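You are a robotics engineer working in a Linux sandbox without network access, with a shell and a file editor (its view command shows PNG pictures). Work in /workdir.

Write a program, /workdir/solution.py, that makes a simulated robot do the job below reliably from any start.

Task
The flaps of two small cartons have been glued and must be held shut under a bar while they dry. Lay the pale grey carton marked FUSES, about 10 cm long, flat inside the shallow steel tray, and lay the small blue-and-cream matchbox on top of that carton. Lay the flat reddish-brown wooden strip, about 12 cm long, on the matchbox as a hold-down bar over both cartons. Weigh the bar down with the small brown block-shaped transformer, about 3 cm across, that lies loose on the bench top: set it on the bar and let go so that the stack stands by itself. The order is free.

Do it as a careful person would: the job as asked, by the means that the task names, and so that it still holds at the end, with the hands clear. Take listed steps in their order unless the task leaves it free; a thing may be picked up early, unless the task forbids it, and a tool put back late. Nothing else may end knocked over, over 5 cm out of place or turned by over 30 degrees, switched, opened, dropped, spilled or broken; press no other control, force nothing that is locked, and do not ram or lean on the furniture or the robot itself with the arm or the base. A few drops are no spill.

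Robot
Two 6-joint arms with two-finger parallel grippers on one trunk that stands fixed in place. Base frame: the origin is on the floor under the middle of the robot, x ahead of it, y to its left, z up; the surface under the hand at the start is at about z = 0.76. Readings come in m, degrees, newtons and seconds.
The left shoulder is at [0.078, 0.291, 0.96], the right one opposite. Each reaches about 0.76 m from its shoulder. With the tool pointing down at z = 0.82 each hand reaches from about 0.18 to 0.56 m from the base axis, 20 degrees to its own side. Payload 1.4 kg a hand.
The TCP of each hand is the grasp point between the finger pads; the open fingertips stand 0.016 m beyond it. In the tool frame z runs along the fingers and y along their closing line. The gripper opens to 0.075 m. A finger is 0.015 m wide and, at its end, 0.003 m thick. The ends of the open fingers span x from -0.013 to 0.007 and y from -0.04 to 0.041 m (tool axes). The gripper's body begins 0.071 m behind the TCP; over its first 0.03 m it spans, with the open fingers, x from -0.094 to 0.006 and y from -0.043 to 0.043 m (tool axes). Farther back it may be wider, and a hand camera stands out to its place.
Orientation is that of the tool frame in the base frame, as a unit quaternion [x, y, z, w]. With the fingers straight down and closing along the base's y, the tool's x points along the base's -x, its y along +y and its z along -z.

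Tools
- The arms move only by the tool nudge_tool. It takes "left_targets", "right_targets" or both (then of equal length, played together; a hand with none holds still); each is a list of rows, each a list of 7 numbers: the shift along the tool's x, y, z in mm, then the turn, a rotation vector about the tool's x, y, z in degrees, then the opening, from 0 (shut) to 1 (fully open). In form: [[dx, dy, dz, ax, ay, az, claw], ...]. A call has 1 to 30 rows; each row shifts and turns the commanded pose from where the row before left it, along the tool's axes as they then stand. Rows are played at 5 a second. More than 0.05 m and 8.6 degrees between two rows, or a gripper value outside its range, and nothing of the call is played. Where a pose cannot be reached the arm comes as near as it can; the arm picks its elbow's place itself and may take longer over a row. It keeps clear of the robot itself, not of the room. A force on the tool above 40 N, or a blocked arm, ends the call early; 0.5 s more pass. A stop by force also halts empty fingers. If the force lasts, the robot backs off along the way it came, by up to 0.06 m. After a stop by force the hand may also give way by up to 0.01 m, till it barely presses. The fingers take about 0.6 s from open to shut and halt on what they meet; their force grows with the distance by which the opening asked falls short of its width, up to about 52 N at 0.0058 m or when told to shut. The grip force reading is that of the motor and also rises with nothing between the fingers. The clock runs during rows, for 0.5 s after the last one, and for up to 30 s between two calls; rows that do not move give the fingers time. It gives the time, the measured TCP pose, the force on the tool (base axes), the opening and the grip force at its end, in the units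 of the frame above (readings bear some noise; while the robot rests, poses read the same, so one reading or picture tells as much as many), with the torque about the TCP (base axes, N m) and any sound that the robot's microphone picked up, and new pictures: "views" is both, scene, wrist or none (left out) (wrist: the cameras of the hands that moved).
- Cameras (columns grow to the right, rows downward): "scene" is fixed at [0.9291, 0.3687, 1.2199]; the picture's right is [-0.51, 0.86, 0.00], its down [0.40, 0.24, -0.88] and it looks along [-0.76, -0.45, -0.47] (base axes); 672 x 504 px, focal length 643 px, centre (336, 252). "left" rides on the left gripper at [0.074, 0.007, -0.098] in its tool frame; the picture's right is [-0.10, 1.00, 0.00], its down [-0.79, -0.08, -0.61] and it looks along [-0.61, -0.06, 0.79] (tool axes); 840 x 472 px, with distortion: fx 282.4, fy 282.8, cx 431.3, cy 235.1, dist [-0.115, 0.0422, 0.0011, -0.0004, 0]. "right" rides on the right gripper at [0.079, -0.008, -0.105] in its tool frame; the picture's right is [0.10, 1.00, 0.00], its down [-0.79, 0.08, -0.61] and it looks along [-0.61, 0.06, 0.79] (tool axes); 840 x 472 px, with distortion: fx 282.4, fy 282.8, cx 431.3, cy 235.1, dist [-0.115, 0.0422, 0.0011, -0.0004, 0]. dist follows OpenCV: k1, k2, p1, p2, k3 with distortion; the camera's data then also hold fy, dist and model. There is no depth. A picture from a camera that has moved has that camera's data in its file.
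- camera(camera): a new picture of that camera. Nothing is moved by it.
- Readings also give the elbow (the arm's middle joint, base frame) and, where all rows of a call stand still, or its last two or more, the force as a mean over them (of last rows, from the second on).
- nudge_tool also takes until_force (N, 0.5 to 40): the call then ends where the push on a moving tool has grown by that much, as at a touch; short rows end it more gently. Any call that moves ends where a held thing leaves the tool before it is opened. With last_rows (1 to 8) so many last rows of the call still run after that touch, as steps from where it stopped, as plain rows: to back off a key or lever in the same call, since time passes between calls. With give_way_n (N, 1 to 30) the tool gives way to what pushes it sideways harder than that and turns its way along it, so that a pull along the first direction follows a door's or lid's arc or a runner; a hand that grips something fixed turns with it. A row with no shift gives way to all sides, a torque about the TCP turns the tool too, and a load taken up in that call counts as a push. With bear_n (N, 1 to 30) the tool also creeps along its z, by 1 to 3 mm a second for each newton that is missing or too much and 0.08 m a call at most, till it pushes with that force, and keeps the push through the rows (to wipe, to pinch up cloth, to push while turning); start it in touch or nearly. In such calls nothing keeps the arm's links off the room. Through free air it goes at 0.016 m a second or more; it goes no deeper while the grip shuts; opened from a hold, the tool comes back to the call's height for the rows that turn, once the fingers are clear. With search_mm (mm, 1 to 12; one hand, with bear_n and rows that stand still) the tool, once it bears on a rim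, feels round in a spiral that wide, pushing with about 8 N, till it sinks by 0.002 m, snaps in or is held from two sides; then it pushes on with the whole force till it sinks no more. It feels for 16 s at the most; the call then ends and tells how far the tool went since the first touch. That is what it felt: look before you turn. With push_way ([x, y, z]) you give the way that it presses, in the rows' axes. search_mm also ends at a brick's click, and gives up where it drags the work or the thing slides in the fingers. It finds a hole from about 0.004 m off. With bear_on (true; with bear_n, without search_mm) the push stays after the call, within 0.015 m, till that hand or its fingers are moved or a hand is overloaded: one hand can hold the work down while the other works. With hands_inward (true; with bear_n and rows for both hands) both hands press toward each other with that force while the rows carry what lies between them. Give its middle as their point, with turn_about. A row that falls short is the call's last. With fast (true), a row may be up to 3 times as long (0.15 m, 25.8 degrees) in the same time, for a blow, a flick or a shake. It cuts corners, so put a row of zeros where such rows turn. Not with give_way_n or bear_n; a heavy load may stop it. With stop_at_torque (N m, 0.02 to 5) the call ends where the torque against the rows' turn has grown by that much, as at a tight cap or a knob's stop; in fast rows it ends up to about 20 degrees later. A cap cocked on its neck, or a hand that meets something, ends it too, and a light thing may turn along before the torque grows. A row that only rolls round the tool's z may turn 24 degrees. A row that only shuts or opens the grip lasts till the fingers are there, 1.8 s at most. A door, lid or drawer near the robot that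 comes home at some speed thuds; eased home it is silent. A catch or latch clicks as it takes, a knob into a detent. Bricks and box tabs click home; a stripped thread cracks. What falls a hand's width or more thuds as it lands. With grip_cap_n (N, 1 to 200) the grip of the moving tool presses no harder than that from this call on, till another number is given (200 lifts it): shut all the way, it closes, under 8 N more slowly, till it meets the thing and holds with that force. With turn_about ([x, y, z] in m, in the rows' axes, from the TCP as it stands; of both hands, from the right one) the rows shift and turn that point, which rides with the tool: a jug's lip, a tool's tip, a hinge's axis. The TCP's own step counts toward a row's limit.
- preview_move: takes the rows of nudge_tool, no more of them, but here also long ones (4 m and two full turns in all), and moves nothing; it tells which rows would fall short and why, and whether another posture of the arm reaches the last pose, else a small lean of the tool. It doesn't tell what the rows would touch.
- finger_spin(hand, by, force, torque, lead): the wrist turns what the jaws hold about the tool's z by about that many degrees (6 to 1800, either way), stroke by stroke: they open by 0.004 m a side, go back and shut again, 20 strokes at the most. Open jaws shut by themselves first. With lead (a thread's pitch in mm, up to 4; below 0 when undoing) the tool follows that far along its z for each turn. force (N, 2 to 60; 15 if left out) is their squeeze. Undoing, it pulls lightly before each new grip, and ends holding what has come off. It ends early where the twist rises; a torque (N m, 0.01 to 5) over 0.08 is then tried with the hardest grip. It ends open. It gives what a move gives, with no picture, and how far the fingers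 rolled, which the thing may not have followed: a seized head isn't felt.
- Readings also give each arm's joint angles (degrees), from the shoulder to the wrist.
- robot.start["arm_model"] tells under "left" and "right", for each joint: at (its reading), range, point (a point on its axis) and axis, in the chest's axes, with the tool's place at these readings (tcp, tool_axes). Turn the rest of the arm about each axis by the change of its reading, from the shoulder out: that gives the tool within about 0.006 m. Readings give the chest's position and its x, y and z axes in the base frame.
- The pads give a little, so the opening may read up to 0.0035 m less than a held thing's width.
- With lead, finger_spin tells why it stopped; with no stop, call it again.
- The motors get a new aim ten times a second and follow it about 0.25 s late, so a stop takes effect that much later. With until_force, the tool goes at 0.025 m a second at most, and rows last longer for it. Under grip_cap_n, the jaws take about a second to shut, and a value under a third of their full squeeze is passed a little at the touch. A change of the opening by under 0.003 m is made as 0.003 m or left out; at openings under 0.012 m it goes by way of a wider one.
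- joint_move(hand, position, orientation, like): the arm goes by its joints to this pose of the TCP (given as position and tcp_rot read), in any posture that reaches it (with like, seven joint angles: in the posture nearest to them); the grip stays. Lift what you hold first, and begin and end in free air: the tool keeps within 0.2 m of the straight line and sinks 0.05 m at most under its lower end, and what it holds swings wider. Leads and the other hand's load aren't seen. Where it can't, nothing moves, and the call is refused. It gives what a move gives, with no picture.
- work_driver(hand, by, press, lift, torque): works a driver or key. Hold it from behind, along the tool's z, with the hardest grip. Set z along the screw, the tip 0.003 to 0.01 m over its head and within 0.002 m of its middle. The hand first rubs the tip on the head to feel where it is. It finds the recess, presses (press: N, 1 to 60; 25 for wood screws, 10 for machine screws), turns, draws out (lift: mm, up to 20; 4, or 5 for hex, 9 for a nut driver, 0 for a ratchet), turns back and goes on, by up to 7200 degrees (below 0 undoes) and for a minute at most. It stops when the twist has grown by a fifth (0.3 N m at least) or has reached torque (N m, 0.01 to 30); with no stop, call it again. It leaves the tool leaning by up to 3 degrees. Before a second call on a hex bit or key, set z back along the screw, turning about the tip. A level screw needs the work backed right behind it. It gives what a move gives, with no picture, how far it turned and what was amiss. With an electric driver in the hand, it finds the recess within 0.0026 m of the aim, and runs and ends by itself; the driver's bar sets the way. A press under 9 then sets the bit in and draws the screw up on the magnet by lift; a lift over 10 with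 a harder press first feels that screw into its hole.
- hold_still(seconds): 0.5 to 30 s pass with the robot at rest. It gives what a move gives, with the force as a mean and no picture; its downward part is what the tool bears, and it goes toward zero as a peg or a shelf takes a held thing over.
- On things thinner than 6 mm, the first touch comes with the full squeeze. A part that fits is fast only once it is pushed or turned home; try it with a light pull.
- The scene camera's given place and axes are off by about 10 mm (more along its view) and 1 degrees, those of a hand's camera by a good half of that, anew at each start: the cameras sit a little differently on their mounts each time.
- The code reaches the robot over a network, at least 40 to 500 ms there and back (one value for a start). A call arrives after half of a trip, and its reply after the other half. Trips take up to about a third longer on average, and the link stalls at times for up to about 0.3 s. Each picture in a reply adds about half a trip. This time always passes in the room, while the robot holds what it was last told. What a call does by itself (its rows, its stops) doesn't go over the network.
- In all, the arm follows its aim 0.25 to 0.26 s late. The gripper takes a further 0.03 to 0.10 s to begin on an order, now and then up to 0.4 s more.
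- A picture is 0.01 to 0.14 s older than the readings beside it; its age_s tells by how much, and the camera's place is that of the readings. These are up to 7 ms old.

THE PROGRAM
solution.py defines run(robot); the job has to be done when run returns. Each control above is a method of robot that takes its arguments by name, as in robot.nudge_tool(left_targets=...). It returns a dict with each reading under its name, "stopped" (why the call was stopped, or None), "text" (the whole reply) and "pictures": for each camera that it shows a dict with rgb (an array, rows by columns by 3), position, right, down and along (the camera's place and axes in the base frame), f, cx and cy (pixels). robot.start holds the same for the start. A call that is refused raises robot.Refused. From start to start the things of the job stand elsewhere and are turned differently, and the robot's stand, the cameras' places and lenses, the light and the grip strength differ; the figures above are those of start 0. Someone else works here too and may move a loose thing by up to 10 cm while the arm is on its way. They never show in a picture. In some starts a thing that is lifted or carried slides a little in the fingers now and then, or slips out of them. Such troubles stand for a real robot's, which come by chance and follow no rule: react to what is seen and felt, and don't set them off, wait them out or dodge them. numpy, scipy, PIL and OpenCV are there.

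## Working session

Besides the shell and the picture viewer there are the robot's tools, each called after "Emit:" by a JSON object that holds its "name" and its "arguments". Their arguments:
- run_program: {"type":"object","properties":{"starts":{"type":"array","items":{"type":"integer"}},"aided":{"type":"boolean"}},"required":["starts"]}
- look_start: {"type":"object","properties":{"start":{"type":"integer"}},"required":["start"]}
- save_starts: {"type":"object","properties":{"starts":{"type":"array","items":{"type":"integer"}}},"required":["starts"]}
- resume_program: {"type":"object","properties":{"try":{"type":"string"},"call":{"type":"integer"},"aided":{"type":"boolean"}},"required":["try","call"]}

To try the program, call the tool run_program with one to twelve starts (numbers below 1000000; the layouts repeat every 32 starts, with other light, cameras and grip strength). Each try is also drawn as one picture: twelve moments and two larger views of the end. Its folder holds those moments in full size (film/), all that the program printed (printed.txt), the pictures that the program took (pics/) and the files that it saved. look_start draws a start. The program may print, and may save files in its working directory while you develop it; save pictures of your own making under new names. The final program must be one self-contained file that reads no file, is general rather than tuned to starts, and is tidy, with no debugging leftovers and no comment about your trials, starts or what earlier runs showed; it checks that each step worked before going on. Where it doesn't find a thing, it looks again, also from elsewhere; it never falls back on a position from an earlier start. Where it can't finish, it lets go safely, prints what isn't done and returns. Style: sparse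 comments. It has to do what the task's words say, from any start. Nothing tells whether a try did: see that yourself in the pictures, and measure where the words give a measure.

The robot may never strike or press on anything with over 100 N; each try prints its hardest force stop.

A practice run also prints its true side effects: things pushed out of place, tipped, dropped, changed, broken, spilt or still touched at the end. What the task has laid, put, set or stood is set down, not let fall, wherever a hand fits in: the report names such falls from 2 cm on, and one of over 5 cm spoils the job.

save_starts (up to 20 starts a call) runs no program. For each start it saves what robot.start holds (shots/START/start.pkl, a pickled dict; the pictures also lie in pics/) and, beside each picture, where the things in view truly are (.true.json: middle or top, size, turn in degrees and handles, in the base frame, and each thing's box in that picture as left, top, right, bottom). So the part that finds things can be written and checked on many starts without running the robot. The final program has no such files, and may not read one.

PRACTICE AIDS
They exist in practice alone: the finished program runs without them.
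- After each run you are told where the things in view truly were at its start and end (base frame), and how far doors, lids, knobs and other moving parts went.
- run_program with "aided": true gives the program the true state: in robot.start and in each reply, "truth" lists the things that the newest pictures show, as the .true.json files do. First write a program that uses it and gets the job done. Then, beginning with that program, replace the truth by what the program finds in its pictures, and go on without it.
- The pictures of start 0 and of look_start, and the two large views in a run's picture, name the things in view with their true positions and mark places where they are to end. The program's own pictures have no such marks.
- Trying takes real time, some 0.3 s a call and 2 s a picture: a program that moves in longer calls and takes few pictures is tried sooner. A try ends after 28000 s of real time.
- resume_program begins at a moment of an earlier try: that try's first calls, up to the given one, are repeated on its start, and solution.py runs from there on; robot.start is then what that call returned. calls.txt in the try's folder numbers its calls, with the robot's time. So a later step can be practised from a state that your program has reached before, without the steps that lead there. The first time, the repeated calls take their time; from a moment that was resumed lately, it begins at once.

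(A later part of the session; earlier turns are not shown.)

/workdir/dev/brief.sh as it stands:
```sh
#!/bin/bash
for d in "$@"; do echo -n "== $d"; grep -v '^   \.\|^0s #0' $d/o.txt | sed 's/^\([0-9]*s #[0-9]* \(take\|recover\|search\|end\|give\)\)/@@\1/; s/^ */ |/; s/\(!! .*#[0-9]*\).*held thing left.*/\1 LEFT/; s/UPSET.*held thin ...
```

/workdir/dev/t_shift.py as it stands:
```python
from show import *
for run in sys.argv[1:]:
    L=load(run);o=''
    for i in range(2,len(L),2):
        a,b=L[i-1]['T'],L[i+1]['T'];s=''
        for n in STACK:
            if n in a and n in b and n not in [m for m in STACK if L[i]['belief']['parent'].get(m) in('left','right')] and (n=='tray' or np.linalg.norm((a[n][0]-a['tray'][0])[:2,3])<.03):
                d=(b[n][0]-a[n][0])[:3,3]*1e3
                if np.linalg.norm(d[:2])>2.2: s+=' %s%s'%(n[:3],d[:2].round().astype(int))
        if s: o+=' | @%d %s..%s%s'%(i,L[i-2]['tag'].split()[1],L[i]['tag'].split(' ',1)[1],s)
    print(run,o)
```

Emit:
{"name": "run_program", "arguments": {"starts": [66,69,70,71,72,73,74,75,76,77,78,79], "aided": true}}

```text
start 66: the program ran to its end; ended at 400 s after 219 calls; force stops 0; side effects: none; picture: runs/020_start66/film.png
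truly, at the start (base frame, m): fuse box middle [0.287, -0.076, 0.775], turned 49.0 degrees; parts tray middle [0.425, 0.064, 0.77], turned 26.0 degrees; matchbox middle [0.361, -0.036, 0.767], turned -147.0 degrees; wooden offcut middle [0.534, 0.187, 0.766], turned -42.0 degrees; small transformer middle [0.594, 0.099, 0.769], turned 45.0 degrees; AA battery middle [0.521, -0.186, 0.767], turned 130.0 degrees; AA battery middle [0.542, -0.164, 0.767], turned 138.0 degrees; dusting brush middle [0.57, -0.335, 0.766], turned 115.0 degrees; battery checker middle [0.643, -0.177, 0.775], turned -143.0 degrees
truly, at the end (base frame, m): fuse box middle [0.426, 0.066, 0.779], turned 117.0 degrees; parts tray middle [0.424, 0.065, 0.77], turned 26.0 degrees; matchbox middle [0.425, 0.069, 0.801], turned -63.0 degrees; wooden offcut middle [0.425, 0.068, 0.814], turned 27.0 degrees; small transformer middle [0.423, 0.069, 0.829], turned 117.0 degrees
truly, parts that move: sprung battery contact slides from 0 (shut) to 4 (open) mm: -0 at the start, -0 to -0 on the way, -0 at the end; black test button slides from 0 (shut) to 1 (open) mm: -0 at the start, -0 to -0 on the way, -0 at the end
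Trying again: the left arm stopped: stopped in row 6 (left hand): the held thing left the tool; the commanded pose is now the measured one
Done: the carton, matchbox, strip and transformer stand stacked in the tray.

start 69: the program ran to its end; ended at 365 s after 221 calls; force stops 0; side effects: none; picture: runs/020_start69/film.png
truly, at the start (base frame, m): fuse box middle [0.258, -0.132, 0.775], turned 79.0 degrees; parts tray middle [0.398, -0.074, 0.77], turned 52.0 degrees; matchbox middle [0.278, -0.015, 0.767], turned 40.0 degrees; wooden offcut middle [0.46, 0.076, 0.766], turned -166.0 degrees; small transformer middle [0.559, 0.064, 0.769], turned 45.0 degrees; AA battery middle [0.486, -0.221, 0.767], turned 130.0 degrees; AA battery middle [0.507, -0.2, 0.767], turned 138.0 degrees; dusting brush middle [0.535, -0.371, 0.766], turned 115.0 degrees; battery checker middle [0.608, -0.212, 0.775], turned -143.0 degrees; anode lead middle [0.458, -0.557, 0.897]; solder reel middle [0.679, -0.367, 0.773], turned 5.0 degrees; opened television middle [0.423, -0.647, 0.926], turned 78.0 degrees; yoke harness middle [0.446, -0.612, 0.867]; brass wool tip cleaner middle [0.746, -0.301, 0.773], turned 45.0 degrees
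truly, at the end (base frame, m): fuse box middle [0.396, -0.072, 0.779], turned 142.0 degrees; parts tray middle [0.398, -0.074, 0.77], turned 52.0 degrees; matchbox middle [0.396, -0.073, 0.801], turned 143.0 degrees; wooden offcut middle [0.394, -0.073, 0.814], turned -127.0 degrees; small transformer middle [0.395, -0.072, 0.829], turned 52.0 degrees
truly, parts that move: black test button slides from 0 (shut) to 1 (open) mm: -0 at the start, -0 to -0 on the way, -0 at the end; sprung battery contact slides from 0 (shut) to 4 (open) mm: -0 at the start, -0 to -0 on the way, -0 at the end; tester switch turns from -10 (shut) to 10 (open) degrees: -10 at the start, -10 to -10 on the way, -10 at the end
Done: the carton, matchbox, strip and transformer stand stacked in the tray.

start 70: the program ran to its end; ended at 368 s after 198 calls; force stops 0; side effects: none; picture: runs/020_start70/film.png
truly, at the start (base frame, m): fuse box middle [0.281, -0.069, 0.775], turned 57.0 degrees; parts tray middle [0.489, 0.054, 0.77], turned -48.0 degrees; matchbox middle [0.39, -0.004, 0.767], turned 84.0 degrees; wooden offcut middle [0.486, 0.168, 0.766], turned -42.0 degrees; small transformer middle [0.594, 0.099, 0.769], turned 45.0 degrees; AA battery middle [0.521, -0.186, 0.767], turned 130.0 degrees; AA battery middle [0.542, -0.164, 0.767], turned 138.0 degrees; sprung battery contact middle [0.649, -0.143, 0.785], slid to -0.0 (shut 0.0, open 0.004); dusting brush middle [0.57, -0.335, 0.766], turned 115.0 degrees; black test button middle [0.636, -0.209, 0.78], slid to -0.0 (shut 0.0, open 0.001); battery checker middle [0.643, -0.177, 0.775], turned -143.0 degrees
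truly, at the end (base frame, m): fuse box middle [0.492, 0.053, 0.779], turned 42.0 degrees; parts tray middle [0.489, 0.054, 0.77], turned -48.0 degrees; matchbox middle [0.491, 0.055, 0.801], turned 42.0 degrees; wooden offcut middle [0.489, 0.058, 0.814], turned -48.0 degrees; small transformer middle [0.489, 0.059, 0.829], turned 42.0 degrees
truly, parts that move: sprung battery contact slides from 0 (shut) to 4 (open) mm: -0 at the start, -0 to -0 on the way, -0 at the end; black test button slides from 0 (shut) to 1 (open) mm: -0 at the start, -0 to -0 on the way, -0 at the end
Done: the carton, matchbox, strip and transformer stand stacked in the tray.

start 71: the program ran to its end; ended at 402 s after 210 calls; force stops 0; side effects: none; picture: runs/020_start71/film.png
truly, at the start (base frame, m): fuse box middle [0.388, -0.162, 0.775], turned -22.0 degrees; parts tray middle [0.464, -0.038, 0.77], turned 118.0 degrees; matchbox middle [0.345, 0.034, 0.767], turned 106.0 degrees; wooden offcut middle [0.497, 0.142, 0.766], turned -37.0 degrees; small transformer middle [0.594, 0.099, 0.769], turned 45.0 degrees; AA battery middle [0.521, -0.186, 0.767], turned 130.0 degrees; AA battery middle [0.542, -0.164, 0.767], turned 138.0 degrees; dusting brush middle [0.57, -0.335, 0.766], turned 115.0 degrees; sprung battery contact middle [0.649, -0.143, 0.785], slid to -0.0 (shut 0.0, open 0.004); black test button middle [0.636, -0.209, 0.78], slid to -0.0 (shut 0.0, open 0.001); battery checker middle [0.643, -0.177, 0.775], turned -143.0 degrees
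truly, at the end (base frame, m): fuse box middle [0.462, -0.039, 0.779], turned -152.0 degrees; parts tray middle [0.463, -0.038, 0.77], turned 118.0 degrees; matchbox middle [0.461, -0.039, 0.801], turned 27.0 degrees; wooden offcut middle [0.462, -0.038, 0.814], turned -62.0 degrees; small transformer middle [0.462, -0.038, 0.829], turned 27.0 degrees
truly, parts that move: sprung battery contact slides from 0 (shut) to 4 (open) mm: -0 at the start, -0 to -0 on the way, -0 at the end; black test button slides from 0 (shut) to 1 (open) mm: -0 at the start, -0 to -0 on the way, -0 at the end; tester switch turns from -10 (shut) to 10 (open) degrees: -10 at the start, -10 to -10 on the way, -10 at the end
Done: the carton, matchbox, strip and transformer stand stacked in the tray.

start 72: the program ran to its end; ended at 486 s after 223 calls; force stops 0; side effects: none; picture: runs/020_start72/film.png
truly, at the start (base frame, m): fuse box middle [0.424, -0.115, 0.775], turned 73.0 degrees; parts tray middle [0.598, 0.023, 0.77], turned 38.0 degrees; matchbox middle [0.303, -0.025, 0.767], turned -160.0 degrees; wooden offcut middle [0.441, 0.011, 0.766], turned -45.0 degrees; small transformer middle [0.629, 0.134, 0.769], turned 45.0 degrees; AA battery middle [0.556, -0.15, 0.767], turned 130.0 degrees; AA battery middle [0.577, -0.129, 0.767], turned 138.0 degrees; dusting brush middle [0.606, -0.3, 0.766], turned 115.0 degrees; black test button middle [0.671, -0.173, 0.78], slid to -0.0 (shut 0.0, open 0.001); battery checker middle [0.679, -0.142, 0.775], turned -143.0 degrees; sprung battery contact middle [0.684, -0.107, 0.785], slid to -0.0 (shut 0.0, open 0.004); anode lead middle [0.528, -0.486, 0.897]; opened television middle [0.493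, -0.576, 0.926], turned 78.0 degrees; yoke harness middle [0.517, -0.541, 0.867]; solder reel middle [0.75, -0.296, 0.773], turned 5.0 degrees; TV main board middle [0.572, -0.493, 0.807], turned 78.0 degrees
truly, at the end (base frame, m): fuse box middle [0.601, 0.024, 0.779], turned 128.0 degrees; parts tray middle [0.598, 0.023, 0.77], turned 38.0 degrees; matchbox middle [0.601, 0.025, 0.801], turned 128.0 degrees; wooden offcut middle [0.599, 0.025, 0.814], turned 38.0 degrees; small transformer middle [0.597, 0.026, 0.829], turned 68.0 degrees
truly, parts that move: black test button slides from 0 (shut) to 1 (open) mm: -0 at the start, -0 to -0 on the way, -0 at the end; sprung battery contact slides from 0 (shut) to 4 (open) mm: -0 at the start, -0 to -0 on the way, -0 at the end; tester switch turns from -10 (shut) to 10 (open) degrees: -10 at the start, -10 to -10 on the way, -10 at the end
Trying again: things have moved since the step was planned
Done: the carton, matchbox, strip and transformer stand stacked in the tray.

start 73: the program ran to its end; ended at 396 s after 221 calls; force stops 0; side effects: none; picture: runs/020_start73/film.png
truly, at the start (base frame, m): fuse box middle [0.339, -0.152, 0.775], turned 104.0 degrees; parts tray middle [0.523, -0.074, 0.77], turned -79.0 degrees; matchbox middle [0.24, -0.11, 0.767], turned -147.0 degrees; wooden offcut middle [0.397, 0.001, 0.766], turned -142.0 degrees; small transformer middle [0.559, 0.064, 0.769], turned 45.0 degrees; AA battery middle [0.486, -0.221, 0.767], turned 130.0 degrees; AA battery middle [0.507, -0.2, 0.767], turned 138.0 degrees; dusting brush middle [0.535, -0.371, 0.766], turned 115.0 degrees; black test button middle [0.601, -0.244, 0.78], slid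 to -0.0 (shut 0.0, open 0.001); sprung battery contact middle [0.614, -0.178, 0.785], slid to -0.0 (shut 0.0, open 0.004); battery checker middle [0.608, -0.212, 0.775], turned -143.0 degrees; anode lead middle [0.458, -0.557, 0.897]; solder reel middle [0.679, -0.367, 0.773], turned 5.0 degrees; brass wool tip cleaner middle [0.746, -0.301, 0.773], turned 45.0 degrees; opened television middle [0.423, -0.647, 0.926], turned 78.0 degrees
truly, at the end (base frame, m): fuse box middle [0.52, -0.076, 0.779], turned 11.0 degrees; parts tray middle [0.521, -0.075, 0.77], turned -79.0 degrees; matchbox middle [0.519, -0.077, 0.801], turned -169.0 degrees; wooden offcut middle [0.518, -0.076, 0.814], turned 100.0 degrees; small transformer middle [0.517, -0.074, 0.829], turned 40.0 degrees
truly, parts that move: black test button slides from 0 (shut) to 1 (open) mm: -0 at the start, -0 to -0 on the way, -0 at the end; sprung battery contact slides from 0 (shut) to 4 (open) mm: -0 at the start, -0 to -0 on the way, -0 at the end; tester switch turns from -10 (shut) to 10 (open) degrees: -10 at the start, -10 to -10 on the way, -10 at the end
Done: the carton, matchbox, strip and transformer stand stacked in the tray.

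start 74: the program ran to its end; ended at 453 s after 226 calls; force stops 0; side effects: none; picture: runs/020_start74/film.png
truly, at the start (base frame, m): fuse box middle [0.38, -0.17, 0.775], turned -158.0 degrees; parts tray middle [0.571, -0.037, 0.77], turned -14.0 degrees; matchbox middle [0.371, -0.023, 0.767], turned -120.0 degrees; wooden offcut middle [0.5, 0.105, 0.766], turned -126.0 degrees; small transformer middle [0.629, 0.064, 0.769], turned 45.0 degrees; AA battery middle [0.556, -0.221, 0.767], turned 130.0 degrees; AA battery middle [0.577, -0.2, 0.767], turned 138.0 degrees; dusting brush middle [0.606, -0.371, 0.766], turned 115.0 degrees; battery checker middle [0.679, -0.212, 0.775], turned -143.0 degrees; anode lead middle [0.528, -0.557, 0.897]
truly, at the end (base frame, m): fuse box middle [0.571, -0.034, 0.779], turned -104.0 degrees; parts tray middle [0.572, -0.036, 0.77], turned -14.0 degrees; matchbox middle [0.571, -0.033, 0.801], turned -103.0 degrees; wooden offcut middle [0.569, -0.031, 0.814], turned 166.0 degrees; small transformer middle [0.572, -0.031, 0.829], turned 75.0 degrees
truly, parts that move: sprung battery contact slides from 0 (shut) to 4 (open) mm: -0 at the start, -0 to -0 on the way, -0 at the end; black test button slides from 0 (shut) to 1 (open) mm: -0 at the start, -0 to -0 on the way, -0 at the end
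Trying again: the matchbox is not where it was
Done: the carton, matchbox, strip and transformer stand stacked in the tray.

start 75: the program ran to its end; ended at 406 s after 232 calls; force stops 0; side effects: none; picture: runs/020_start75/film.png
truly, at the start (base frame, m): fuse box middle [0.371, -0.248, 0.775], turned 122.0 degrees; parts tray middle [0.544, 0.006, 0.77], turned -120.0 degrees; matchbox middle [0.395, -0.042, 0.767], turned 86.0 degrees; wooden offcut middle [0.494, 0.181, 0.766], turned -91.0 degrees; small transformer middle [0.594, 0.099, 0.769], turned 45.0 degrees; AA battery middle [0.521, -0.186, 0.767], turned 130.0 degrees; AA battery middle [0.542, -0.164, 0.767], turned 138.0 degrees; dusting brush middle [0.57, -0.335, 0.766], turned 115.0 degrees; battery checker middle [0.643, -0.177, 0.775], turned -143.0 degrees; anode lead middle [0.493, -0.522, 0.897]; opened television middle [0.458, -0.611, 0.926], turned 78.0 degrees
truly, at the end (base frame, m): fuse box middle [0.551, 0.007, 0.779], turned 151.0 degrees; parts tray middle [0.545, 0.006, 0.77], turned -120.0 degrees; matchbox middle [0.552, 0.008, 0.801], turned 151.0 degrees; wooden offcut middle [0.552, 0.009, 0.814], turned 32.0 degrees; small transformer middle [0.553, 0.009, 0.829], turned 33.0 degrees
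truly, parts that move: sprung battery contact slides from 0 (shut) to 4 (open) mm: -0 at the start, -0 to -0 on the way, -0 at the end; tester switch turns from -10 (shut) to 10 (open) degrees: -10 at the start, -10 to -10 on the way, -10 at the end; black test button slides from 0 (shut) to 1 (open) mm: -0 at the start, -0 to -0 on the way, -0 at the end
Done: the carton, matchbox, strip and transformer stand stacked in the tray.

start 76: the program ran to its end; ended at 381 s after 228 calls; force stops 0; side effects: none; picture: runs/020_start76/film.png
truly, at the start (base frame, m): fuse box middle [0.267, -0.061, 0.775], turned -146.0 degrees; parts tray middle [0.482, -0.086, 0.77], turned 40.0 degrees; matchbox middle [0.327, -0.003, 0.767], turned 70.0 degrees; wooden offcut middle [0.439, 0.067, 0.766], turned 45.0 degrees; small transformer middle [0.594, 0.099, 0.769], turned 45.0 degrees; AA battery middle [0.521, -0.186, 0.767], turned 130.0 degrees; AA battery middle [0.542, -0.164, 0.767], turned 138.0 degrees; dusting brush middle [0.57, -0.335, 0.766], turned 115.0 degrees; black test button middle [0.636, -0.209, 0.78], slid to -0.0 (shut 0.0, open 0.001); battery checker middle [0.643, -0.177, 0.775], turned -143.0 degrees; sprung battery contact middle [0.649, -0.143, 0.785], slid to -0.0 (shut 0.0, open 0.004); anode lead middle [0.493, -0.522, 0.897]; opened television middle [0.458, -0.611, 0.926], turned 78.0 degrees; yoke harness middle [0.482, -0.577, 0.867]; solder reel middle [0.714, -0.331, 0.773], turned 5.0 degrees; TV main board middle [0.537, -0.528, 0.807], turned 78.0 degrees
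truly, at the end (base frame, m): fuse box middle [0.483, -0.087, 0.779], turned 130.0 degrees; parts tray middle [0.482, -0.086, 0.77], turned 40.0 degrees; matchbox middle [0.483, -0.088, 0.801], turned 130.0 degrees; wooden offcut middle [0.483, -0.088, 0.814], turned 40.0 degrees; small transformer middle [0.483, -0.089, 0.829], turned 40.0 degrees
truly, parts that move: black test button slides from 0 (shut) to 1 (open) mm: -0 at the start, -0 to -0 on the way, -0 at the end; sprung battery contact slides from 0 (shut) to 4 (open) mm: -0 at the start, -0 to -0 on the way, -0 at the end; tester switch turns from -10 (shut) to 10 (open) degrees: -10 at the start, -10 to -10 on the way, -10 at the end
Trying again: the hand did not come down where it should
Done: the carton, matchbox, strip and transformer stand stacked in the tray.

start 77: the program ran to its end; ended at 381 s after 215 calls; force stops 0; side effects: none; picture: runs/020_start77/film.png
truly, at the start (base frame, m): fuse box middle [0.34, -0.189, 0.775], turned 21.0 degrees; parts tray middle [0.585, -0.092, 0.77], turned -48.0 degrees; matchbox middle [0.226, -0.129, 0.767], turned -10.0 degrees; wooden offcut middle [0.375, -0.027, 0.766], turned -125.0 degrees; small transformer middle [0.594, 0.028, 0.769], turned 45.0 degrees; AA battery middle [0.521, -0.256, 0.767], turned 130.0 degrees; AA battery middle [0.542, -0.235, 0.767], turned 138.0 degrees; dusting brush middle [0.57, -0.406, 0.766], turned 115.0 degrees; sprung battery contact middle [0.649, -0.213, 0.785], slid to -0.0 (shut 0.0, open 0.004); black test button middle [0.636, -0.279, 0.78], slid to -0.0 (shut 0.0, open 0.001); battery checker middle [0.643, -0.248, 0.775], turned -143.0 degrees
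truly, at the end (base frame, m): fuse box middle [0.587, -0.091, 0.779], turned 43.0 degrees; parts tray middle [0.586, -0.092, 0.77], turned -48.0 degrees; matchbox middle [0.584, -0.091, 0.801], turned -93.0 degrees; wooden offcut middle [0.582, -0.089, 0.814], turned 162.0 degrees; small transformer middle [0.578, -0.089, 0.829], turned -17.0 degrees
truly, parts that move: sprung battery contact slides from 0 (shut) to 4 (open) mm: -0 at the start, -0 to -0 on the way, -0 at the end; black test button slides from 0 (shut) to 1 (open) mm: -0 at the start, -0 to -0 on the way, -0 at the end; tester switch turns from -10 (shut) to 10 (open) degrees: -10 at the start, -10 to -10 on the way, -10 at the end
Done: the carton, matchbox, strip and transformer stand stacked in the tray.

start 78: the program ran to its end; ended at 382 s after 226 calls; force stops 0; side effects: none; picture: runs/020_start78/film.png
truly, at the start (base frame, m): fuse box middle [0.365, -0.18, 0.775], turned -15.0 degrees; parts tray middle [0.533, 0.003, 0.77], turned -90.0 degrees; matchbox middle [0.229, -0.033, 0.767], turned 17.0 degrees; wooden offcut middle [0.356, 0.043, 0.766], turned 40.0 degrees; small transformer middle [0.559, 0.134, 0.769], turned 45.0 degrees; AA battery middle [0.486, -0.15, 0.767], turned 130.0 degrees; AA battery middle [0.507, -0.129, 0.767], turned 138.0 degrees; dusting brush middle [0.535, -0.3, 0.766], turned 115.0 degrees; anode lead middle [0.458, -0.486, 0.897]; black test button middle [0.601, -0.173, 0.78], slid to -0.0 (shut 0.0, open 0.001); sprung battery contact middle [0.614, -0.107, 0.785], slid to -0.0 (shut 0.0, open 0.004); battery checker middle [0.608, -0.142, 0.775], turned -143.0 degrees; opened television middle [0.423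, -0.576, 0.926], turned 78.0 degrees; yoke harness middle [0.446, -0.541, 0.867]
truly, at the end (base frame, m): fuse box middle [0.532, 0.003, 0.779], turned -179.0 degrees; parts tray middle [0.532, 0.003, 0.77], turned -90.0 degrees; matchbox middle [0.533, 0.002, 0.801], turned -180.0 degrees; wooden offcut middle [0.535, 0.003, 0.814], turned -89.0 degrees; small transformer middle [0.536, 0.005, 0.829], turned 60.0 degrees
truly, parts that move: black test button slides from 0 (shut) to 1 (open) mm: -0 at the start, -0 to -0 on the way, -0 at the end; sprung battery contact slides from 0 (shut) to 4 (open) mm: -0 at the start, -0 to -0 on the way, -0 at the end; tester switch turns from -10 (shut) to 10 (open) degrees: -10 at the start, -10 to -10 on the way, -10 at the end
Done: the carton, matchbox, strip and transformer stand stacked in the tray.

start 79: the program ran to its end; ended at 352 s after 209 calls; force stops 0; side effects: none; picture: runs/020_start79/film.png
truly, at the start (base frame, m): fuse box middle [0.37, -0.114, 0.775], turned 174.0 degrees; parts tray middle [0.508, 0.042, 0.77], turned 146.0 degrees; matchbox middle [0.349, 0.011, 0.767], turned -34.0 degrees; wooden offcut middle [0.395, 0.131, 0.766], turned 93.0 degrees; small transformer middle [0.559, 0.134, 0.769], turned 45.0 degrees; AA battery middle [0.486, -0.15, 0.767], turned 130.0 degrees; AA battery middle [0.507, -0.129, 0.767], turned 138.0 degrees; dusting brush middle [0.535, -0.3, 0.766], turned 115.0 degrees; black test button middle [0.601, -0.173, 0.78], slid to -0.0 (shut 0.0, open 0.001); sprung battery contact middle [0.614, -0.107, 0.785], slid to -0.0 (shut 0.0, open 0.004); battery checker middle [0.608, -0.141, 0.775], turned -143.0 degrees
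truly, at the end (base frame, m): fuse box middle [0.509, 0.043, 0.779], turned -123.0 degrees; parts tray middle [0.508, 0.042, 0.77], turned 146.0 degrees; matchbox middle [0.507, 0.044, 0.801], turned 56.0 degrees; wooden offcut middle [0.505, 0.044, 0.814], turned 146.0 degrees; small transformer middle [0.506, 0.044, 0.829], turned 56.0 degrees
truly, parts that move: black test button slides from 0 (shut) to 1 (open) mm: -0 at the start, -0 to -0 on the way, -0 at the end; sprung battery contact slides from 0 (shut) to 4 (open) mm: -0 at the start, -0 to -0 on the way, -0 at the end; tester switch turns from -10 (shut) to 10 (open) degrees: -10 at the start, -10 to -10 on the way, -10 at the end
Trying again: things have moved since the step was planned
Done: the carton, matchbox, strip and transformer stand stacked in the tray.
```

```bash
cd /workdir; dev/brief.sh runs/020_start66 runs/020_start76 runs/020_start75 runs/020_start77 | cut -c1-420; cd dev; python t_shift.py $(ls ../runs | grep ^020) | cut -c1-200
```

```text
== runs/020_start66
#5 take carton @2 |plan left lean -5 w 0.06 gap 0.075 cost 1.3 |low [-1 1 -1] |!! #23 LEFT |
#23 recover  @8 |UPSET #23 the carton slipped out |seek carton True [277 -74 775] up [-0. -0.  1.] on None best 2.33 2.33 2.33 2.33 true [284 -73 775] 0
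#29 take carton @10 |plan left lean -0 w 0.06 gap 0.075 cost 1.4 |low [0 1 0] |#50 put carton @18 |low [1 0 0] rel [1 0 9] true [2 1 9] |placed True rel [0 1 9] true [2 1 9] twist 0
#78 take matchbox @28 |plan left lean -5 w 0.05 gap 0.072 cost 1.0 |low [1 0 1] |#101 put matchbox @36 |low [0 1 3] rel [0 1 24] true [-1 3 25] |placed True rel [0 2 22] true [-1 3 22] twist 0
#122 take strip @44 |plan left lean -10 w 0.03 gap 0.052 cost 1.2 |low [0 0 0] |#147 put strip @54 |low [0 -1 2] rel [0 -1 15] true [0 -2 15] |placed True rel [0 -1 13] true [0 -1 13] twist 0
#168 take transformer @62 |plan left lean -35 w 0.026 gap 0.048 cost 3.2 |low [-2 2 0] |#188 put transformer @70 |low [0 0 1] rel [0 0 16] true [-1 0 17] |placed True rel [-2 2 15] true [-2 1 15] twist -0
#219 end
== runs/020_start76
#5 take carton @2 |plan right lean -15 w 0.06 gap 0.075 cost 1.9
#10 take carton @4 |plan right lean -15 w 0.06 gap 0.075 cost 1.9 |low [-1 0 1] |#35 put carton @14 |low [1 0 0] rel [1 0 9] true [1 -1 9] |placed True rel [1 0 9] true [1 -1 9] twist -0
#64 take matchbox @24 |plan right lean 5 w 0.05 gap 0.072 cost 0.9 |low [-1 0 0] |#89 put matchbox @34 |low [-3 2 2] rel [-3 2 24] true [0 -1 24] |placed True rel [0 -1 22] true [0 -1 22] twist -0
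#110 take strip @42 |plan right lean -20 w 0.03 gap 0.052 cost 1.8 |low [-1 0 -1] |#131 put strip @50 |UPSET #149 the hand did not come down where it should
#149 recover  @58 |#154 put strip @60 |low [-1 0 3] rel [-1 -1 16] true [1 0 16] |placed True rel [-1 -1 13] true [0 0 13] twist 0
#175 take transformer @68 |plan left lean -35 w 0.026 gap 0.048 cost 3.1 |low [-2 2 -1] |#196 put transformer @76 |low [0 -1 0] rel [0 -1 15] true [0 -1 15] |placed True rel [0 -1 15] true [0 -1 15] twist -90
#228 end
== runs/020_start75
#5 take carton @2 |plan right lean -30 w 0.06 gap 0.075 cost 4.0
#10 take carton @4 |plan right lean -30 w 0.06 gap 0.075 cost 4.0 |low [-1 0 -1] |#31 put carton @12 |low [3 2 0] rel [3 2 9] true [3 2 9] |placed True rel [7 1 9] true [6 1 9] twist 1
#60 take matchbox @22 |plan left lean -30 w 0.05 gap 0.072 cost 2.7 |low [0 1 -1] |#91 put matchbox @34 |low [2 0 2] rel [2 0 25] true [1 1 25] |placed True rel [1 1 22] true [1 1 22] twist 0
#122 take strip @46 |plan left lean 30 w 0.03 gap 0.052 cost 1.7 |low [1 1 0] |#148 put strip @56 |low [0 1 2] rel [0 1 15] true [0 2 16] |placed True rel [0 1 13] true [-1 2 13] twist -29
#175 take transformer @66 |plan left lean -35 w 0.026 gap 0.048 cost 3.3 |low [-1 1 -2] |#201 put transformer @76 |low [1 -1 0] rel [1 -1 15] true [0 -1 15] |placed True rel [1 -1 15] true [1 0 15] twist -90
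#232 end
== runs/020_start77
#5 take carton @2 |plan left lean -45 w 0.06 gap 0.075 cost 5.0 |low [0 1 -1] |#31 put carton @12 |low [1 1 1] rel [2 1 10] true [2 2 9] |placed True rel [2 3 9] true [2 1 9] twist 0
#60 take matchbox @22 |plan right lean 30 w 0.05 gap 0.072 cost 2.2
#65 take matchbox @24 |plan right lean 30 w 0.05 gap 0.072 cost 2.2 |low [-1 1 -1] |#91 put matchbox @34 |low [-2 0 0] rel [-2 0 22] true [-2 1 24] |placed True rel [-4 -1 22] true [-3 1 22] twist 45
#112 take strip @42 |plan right lean -35 w 0.03 gap 0.052 cost 3.0 |low [-1 0 -1] |#137 put strip @52 |low [-1 1 1] rel [-1 1 14] true [-2 1 13] |placed True rel [-1 2 13] true [-2 2 13] twist 30
#164 take transformer @62 |plan right lean -40 w 0.036 gap 0.058 cost 6.7 |low [-2 1 -2] |#185 put transformer @70 |low [0 0 6] rel [0 0 21] true [-3 0 22] |placed True rel [-4 0 15] true [-4 0 15] twist -90
#215 end
020_start66 
020_start69 
020_start70 
020_start71 
020_start72 
020_start73  | @22 #57..#64 survey  tra[-2 -1]
020_start74 
020_start75  | @20 #53..#60 survey  car[ 3 -1]
020_start76 
020_start77 
020_start78 
020_start79 
```

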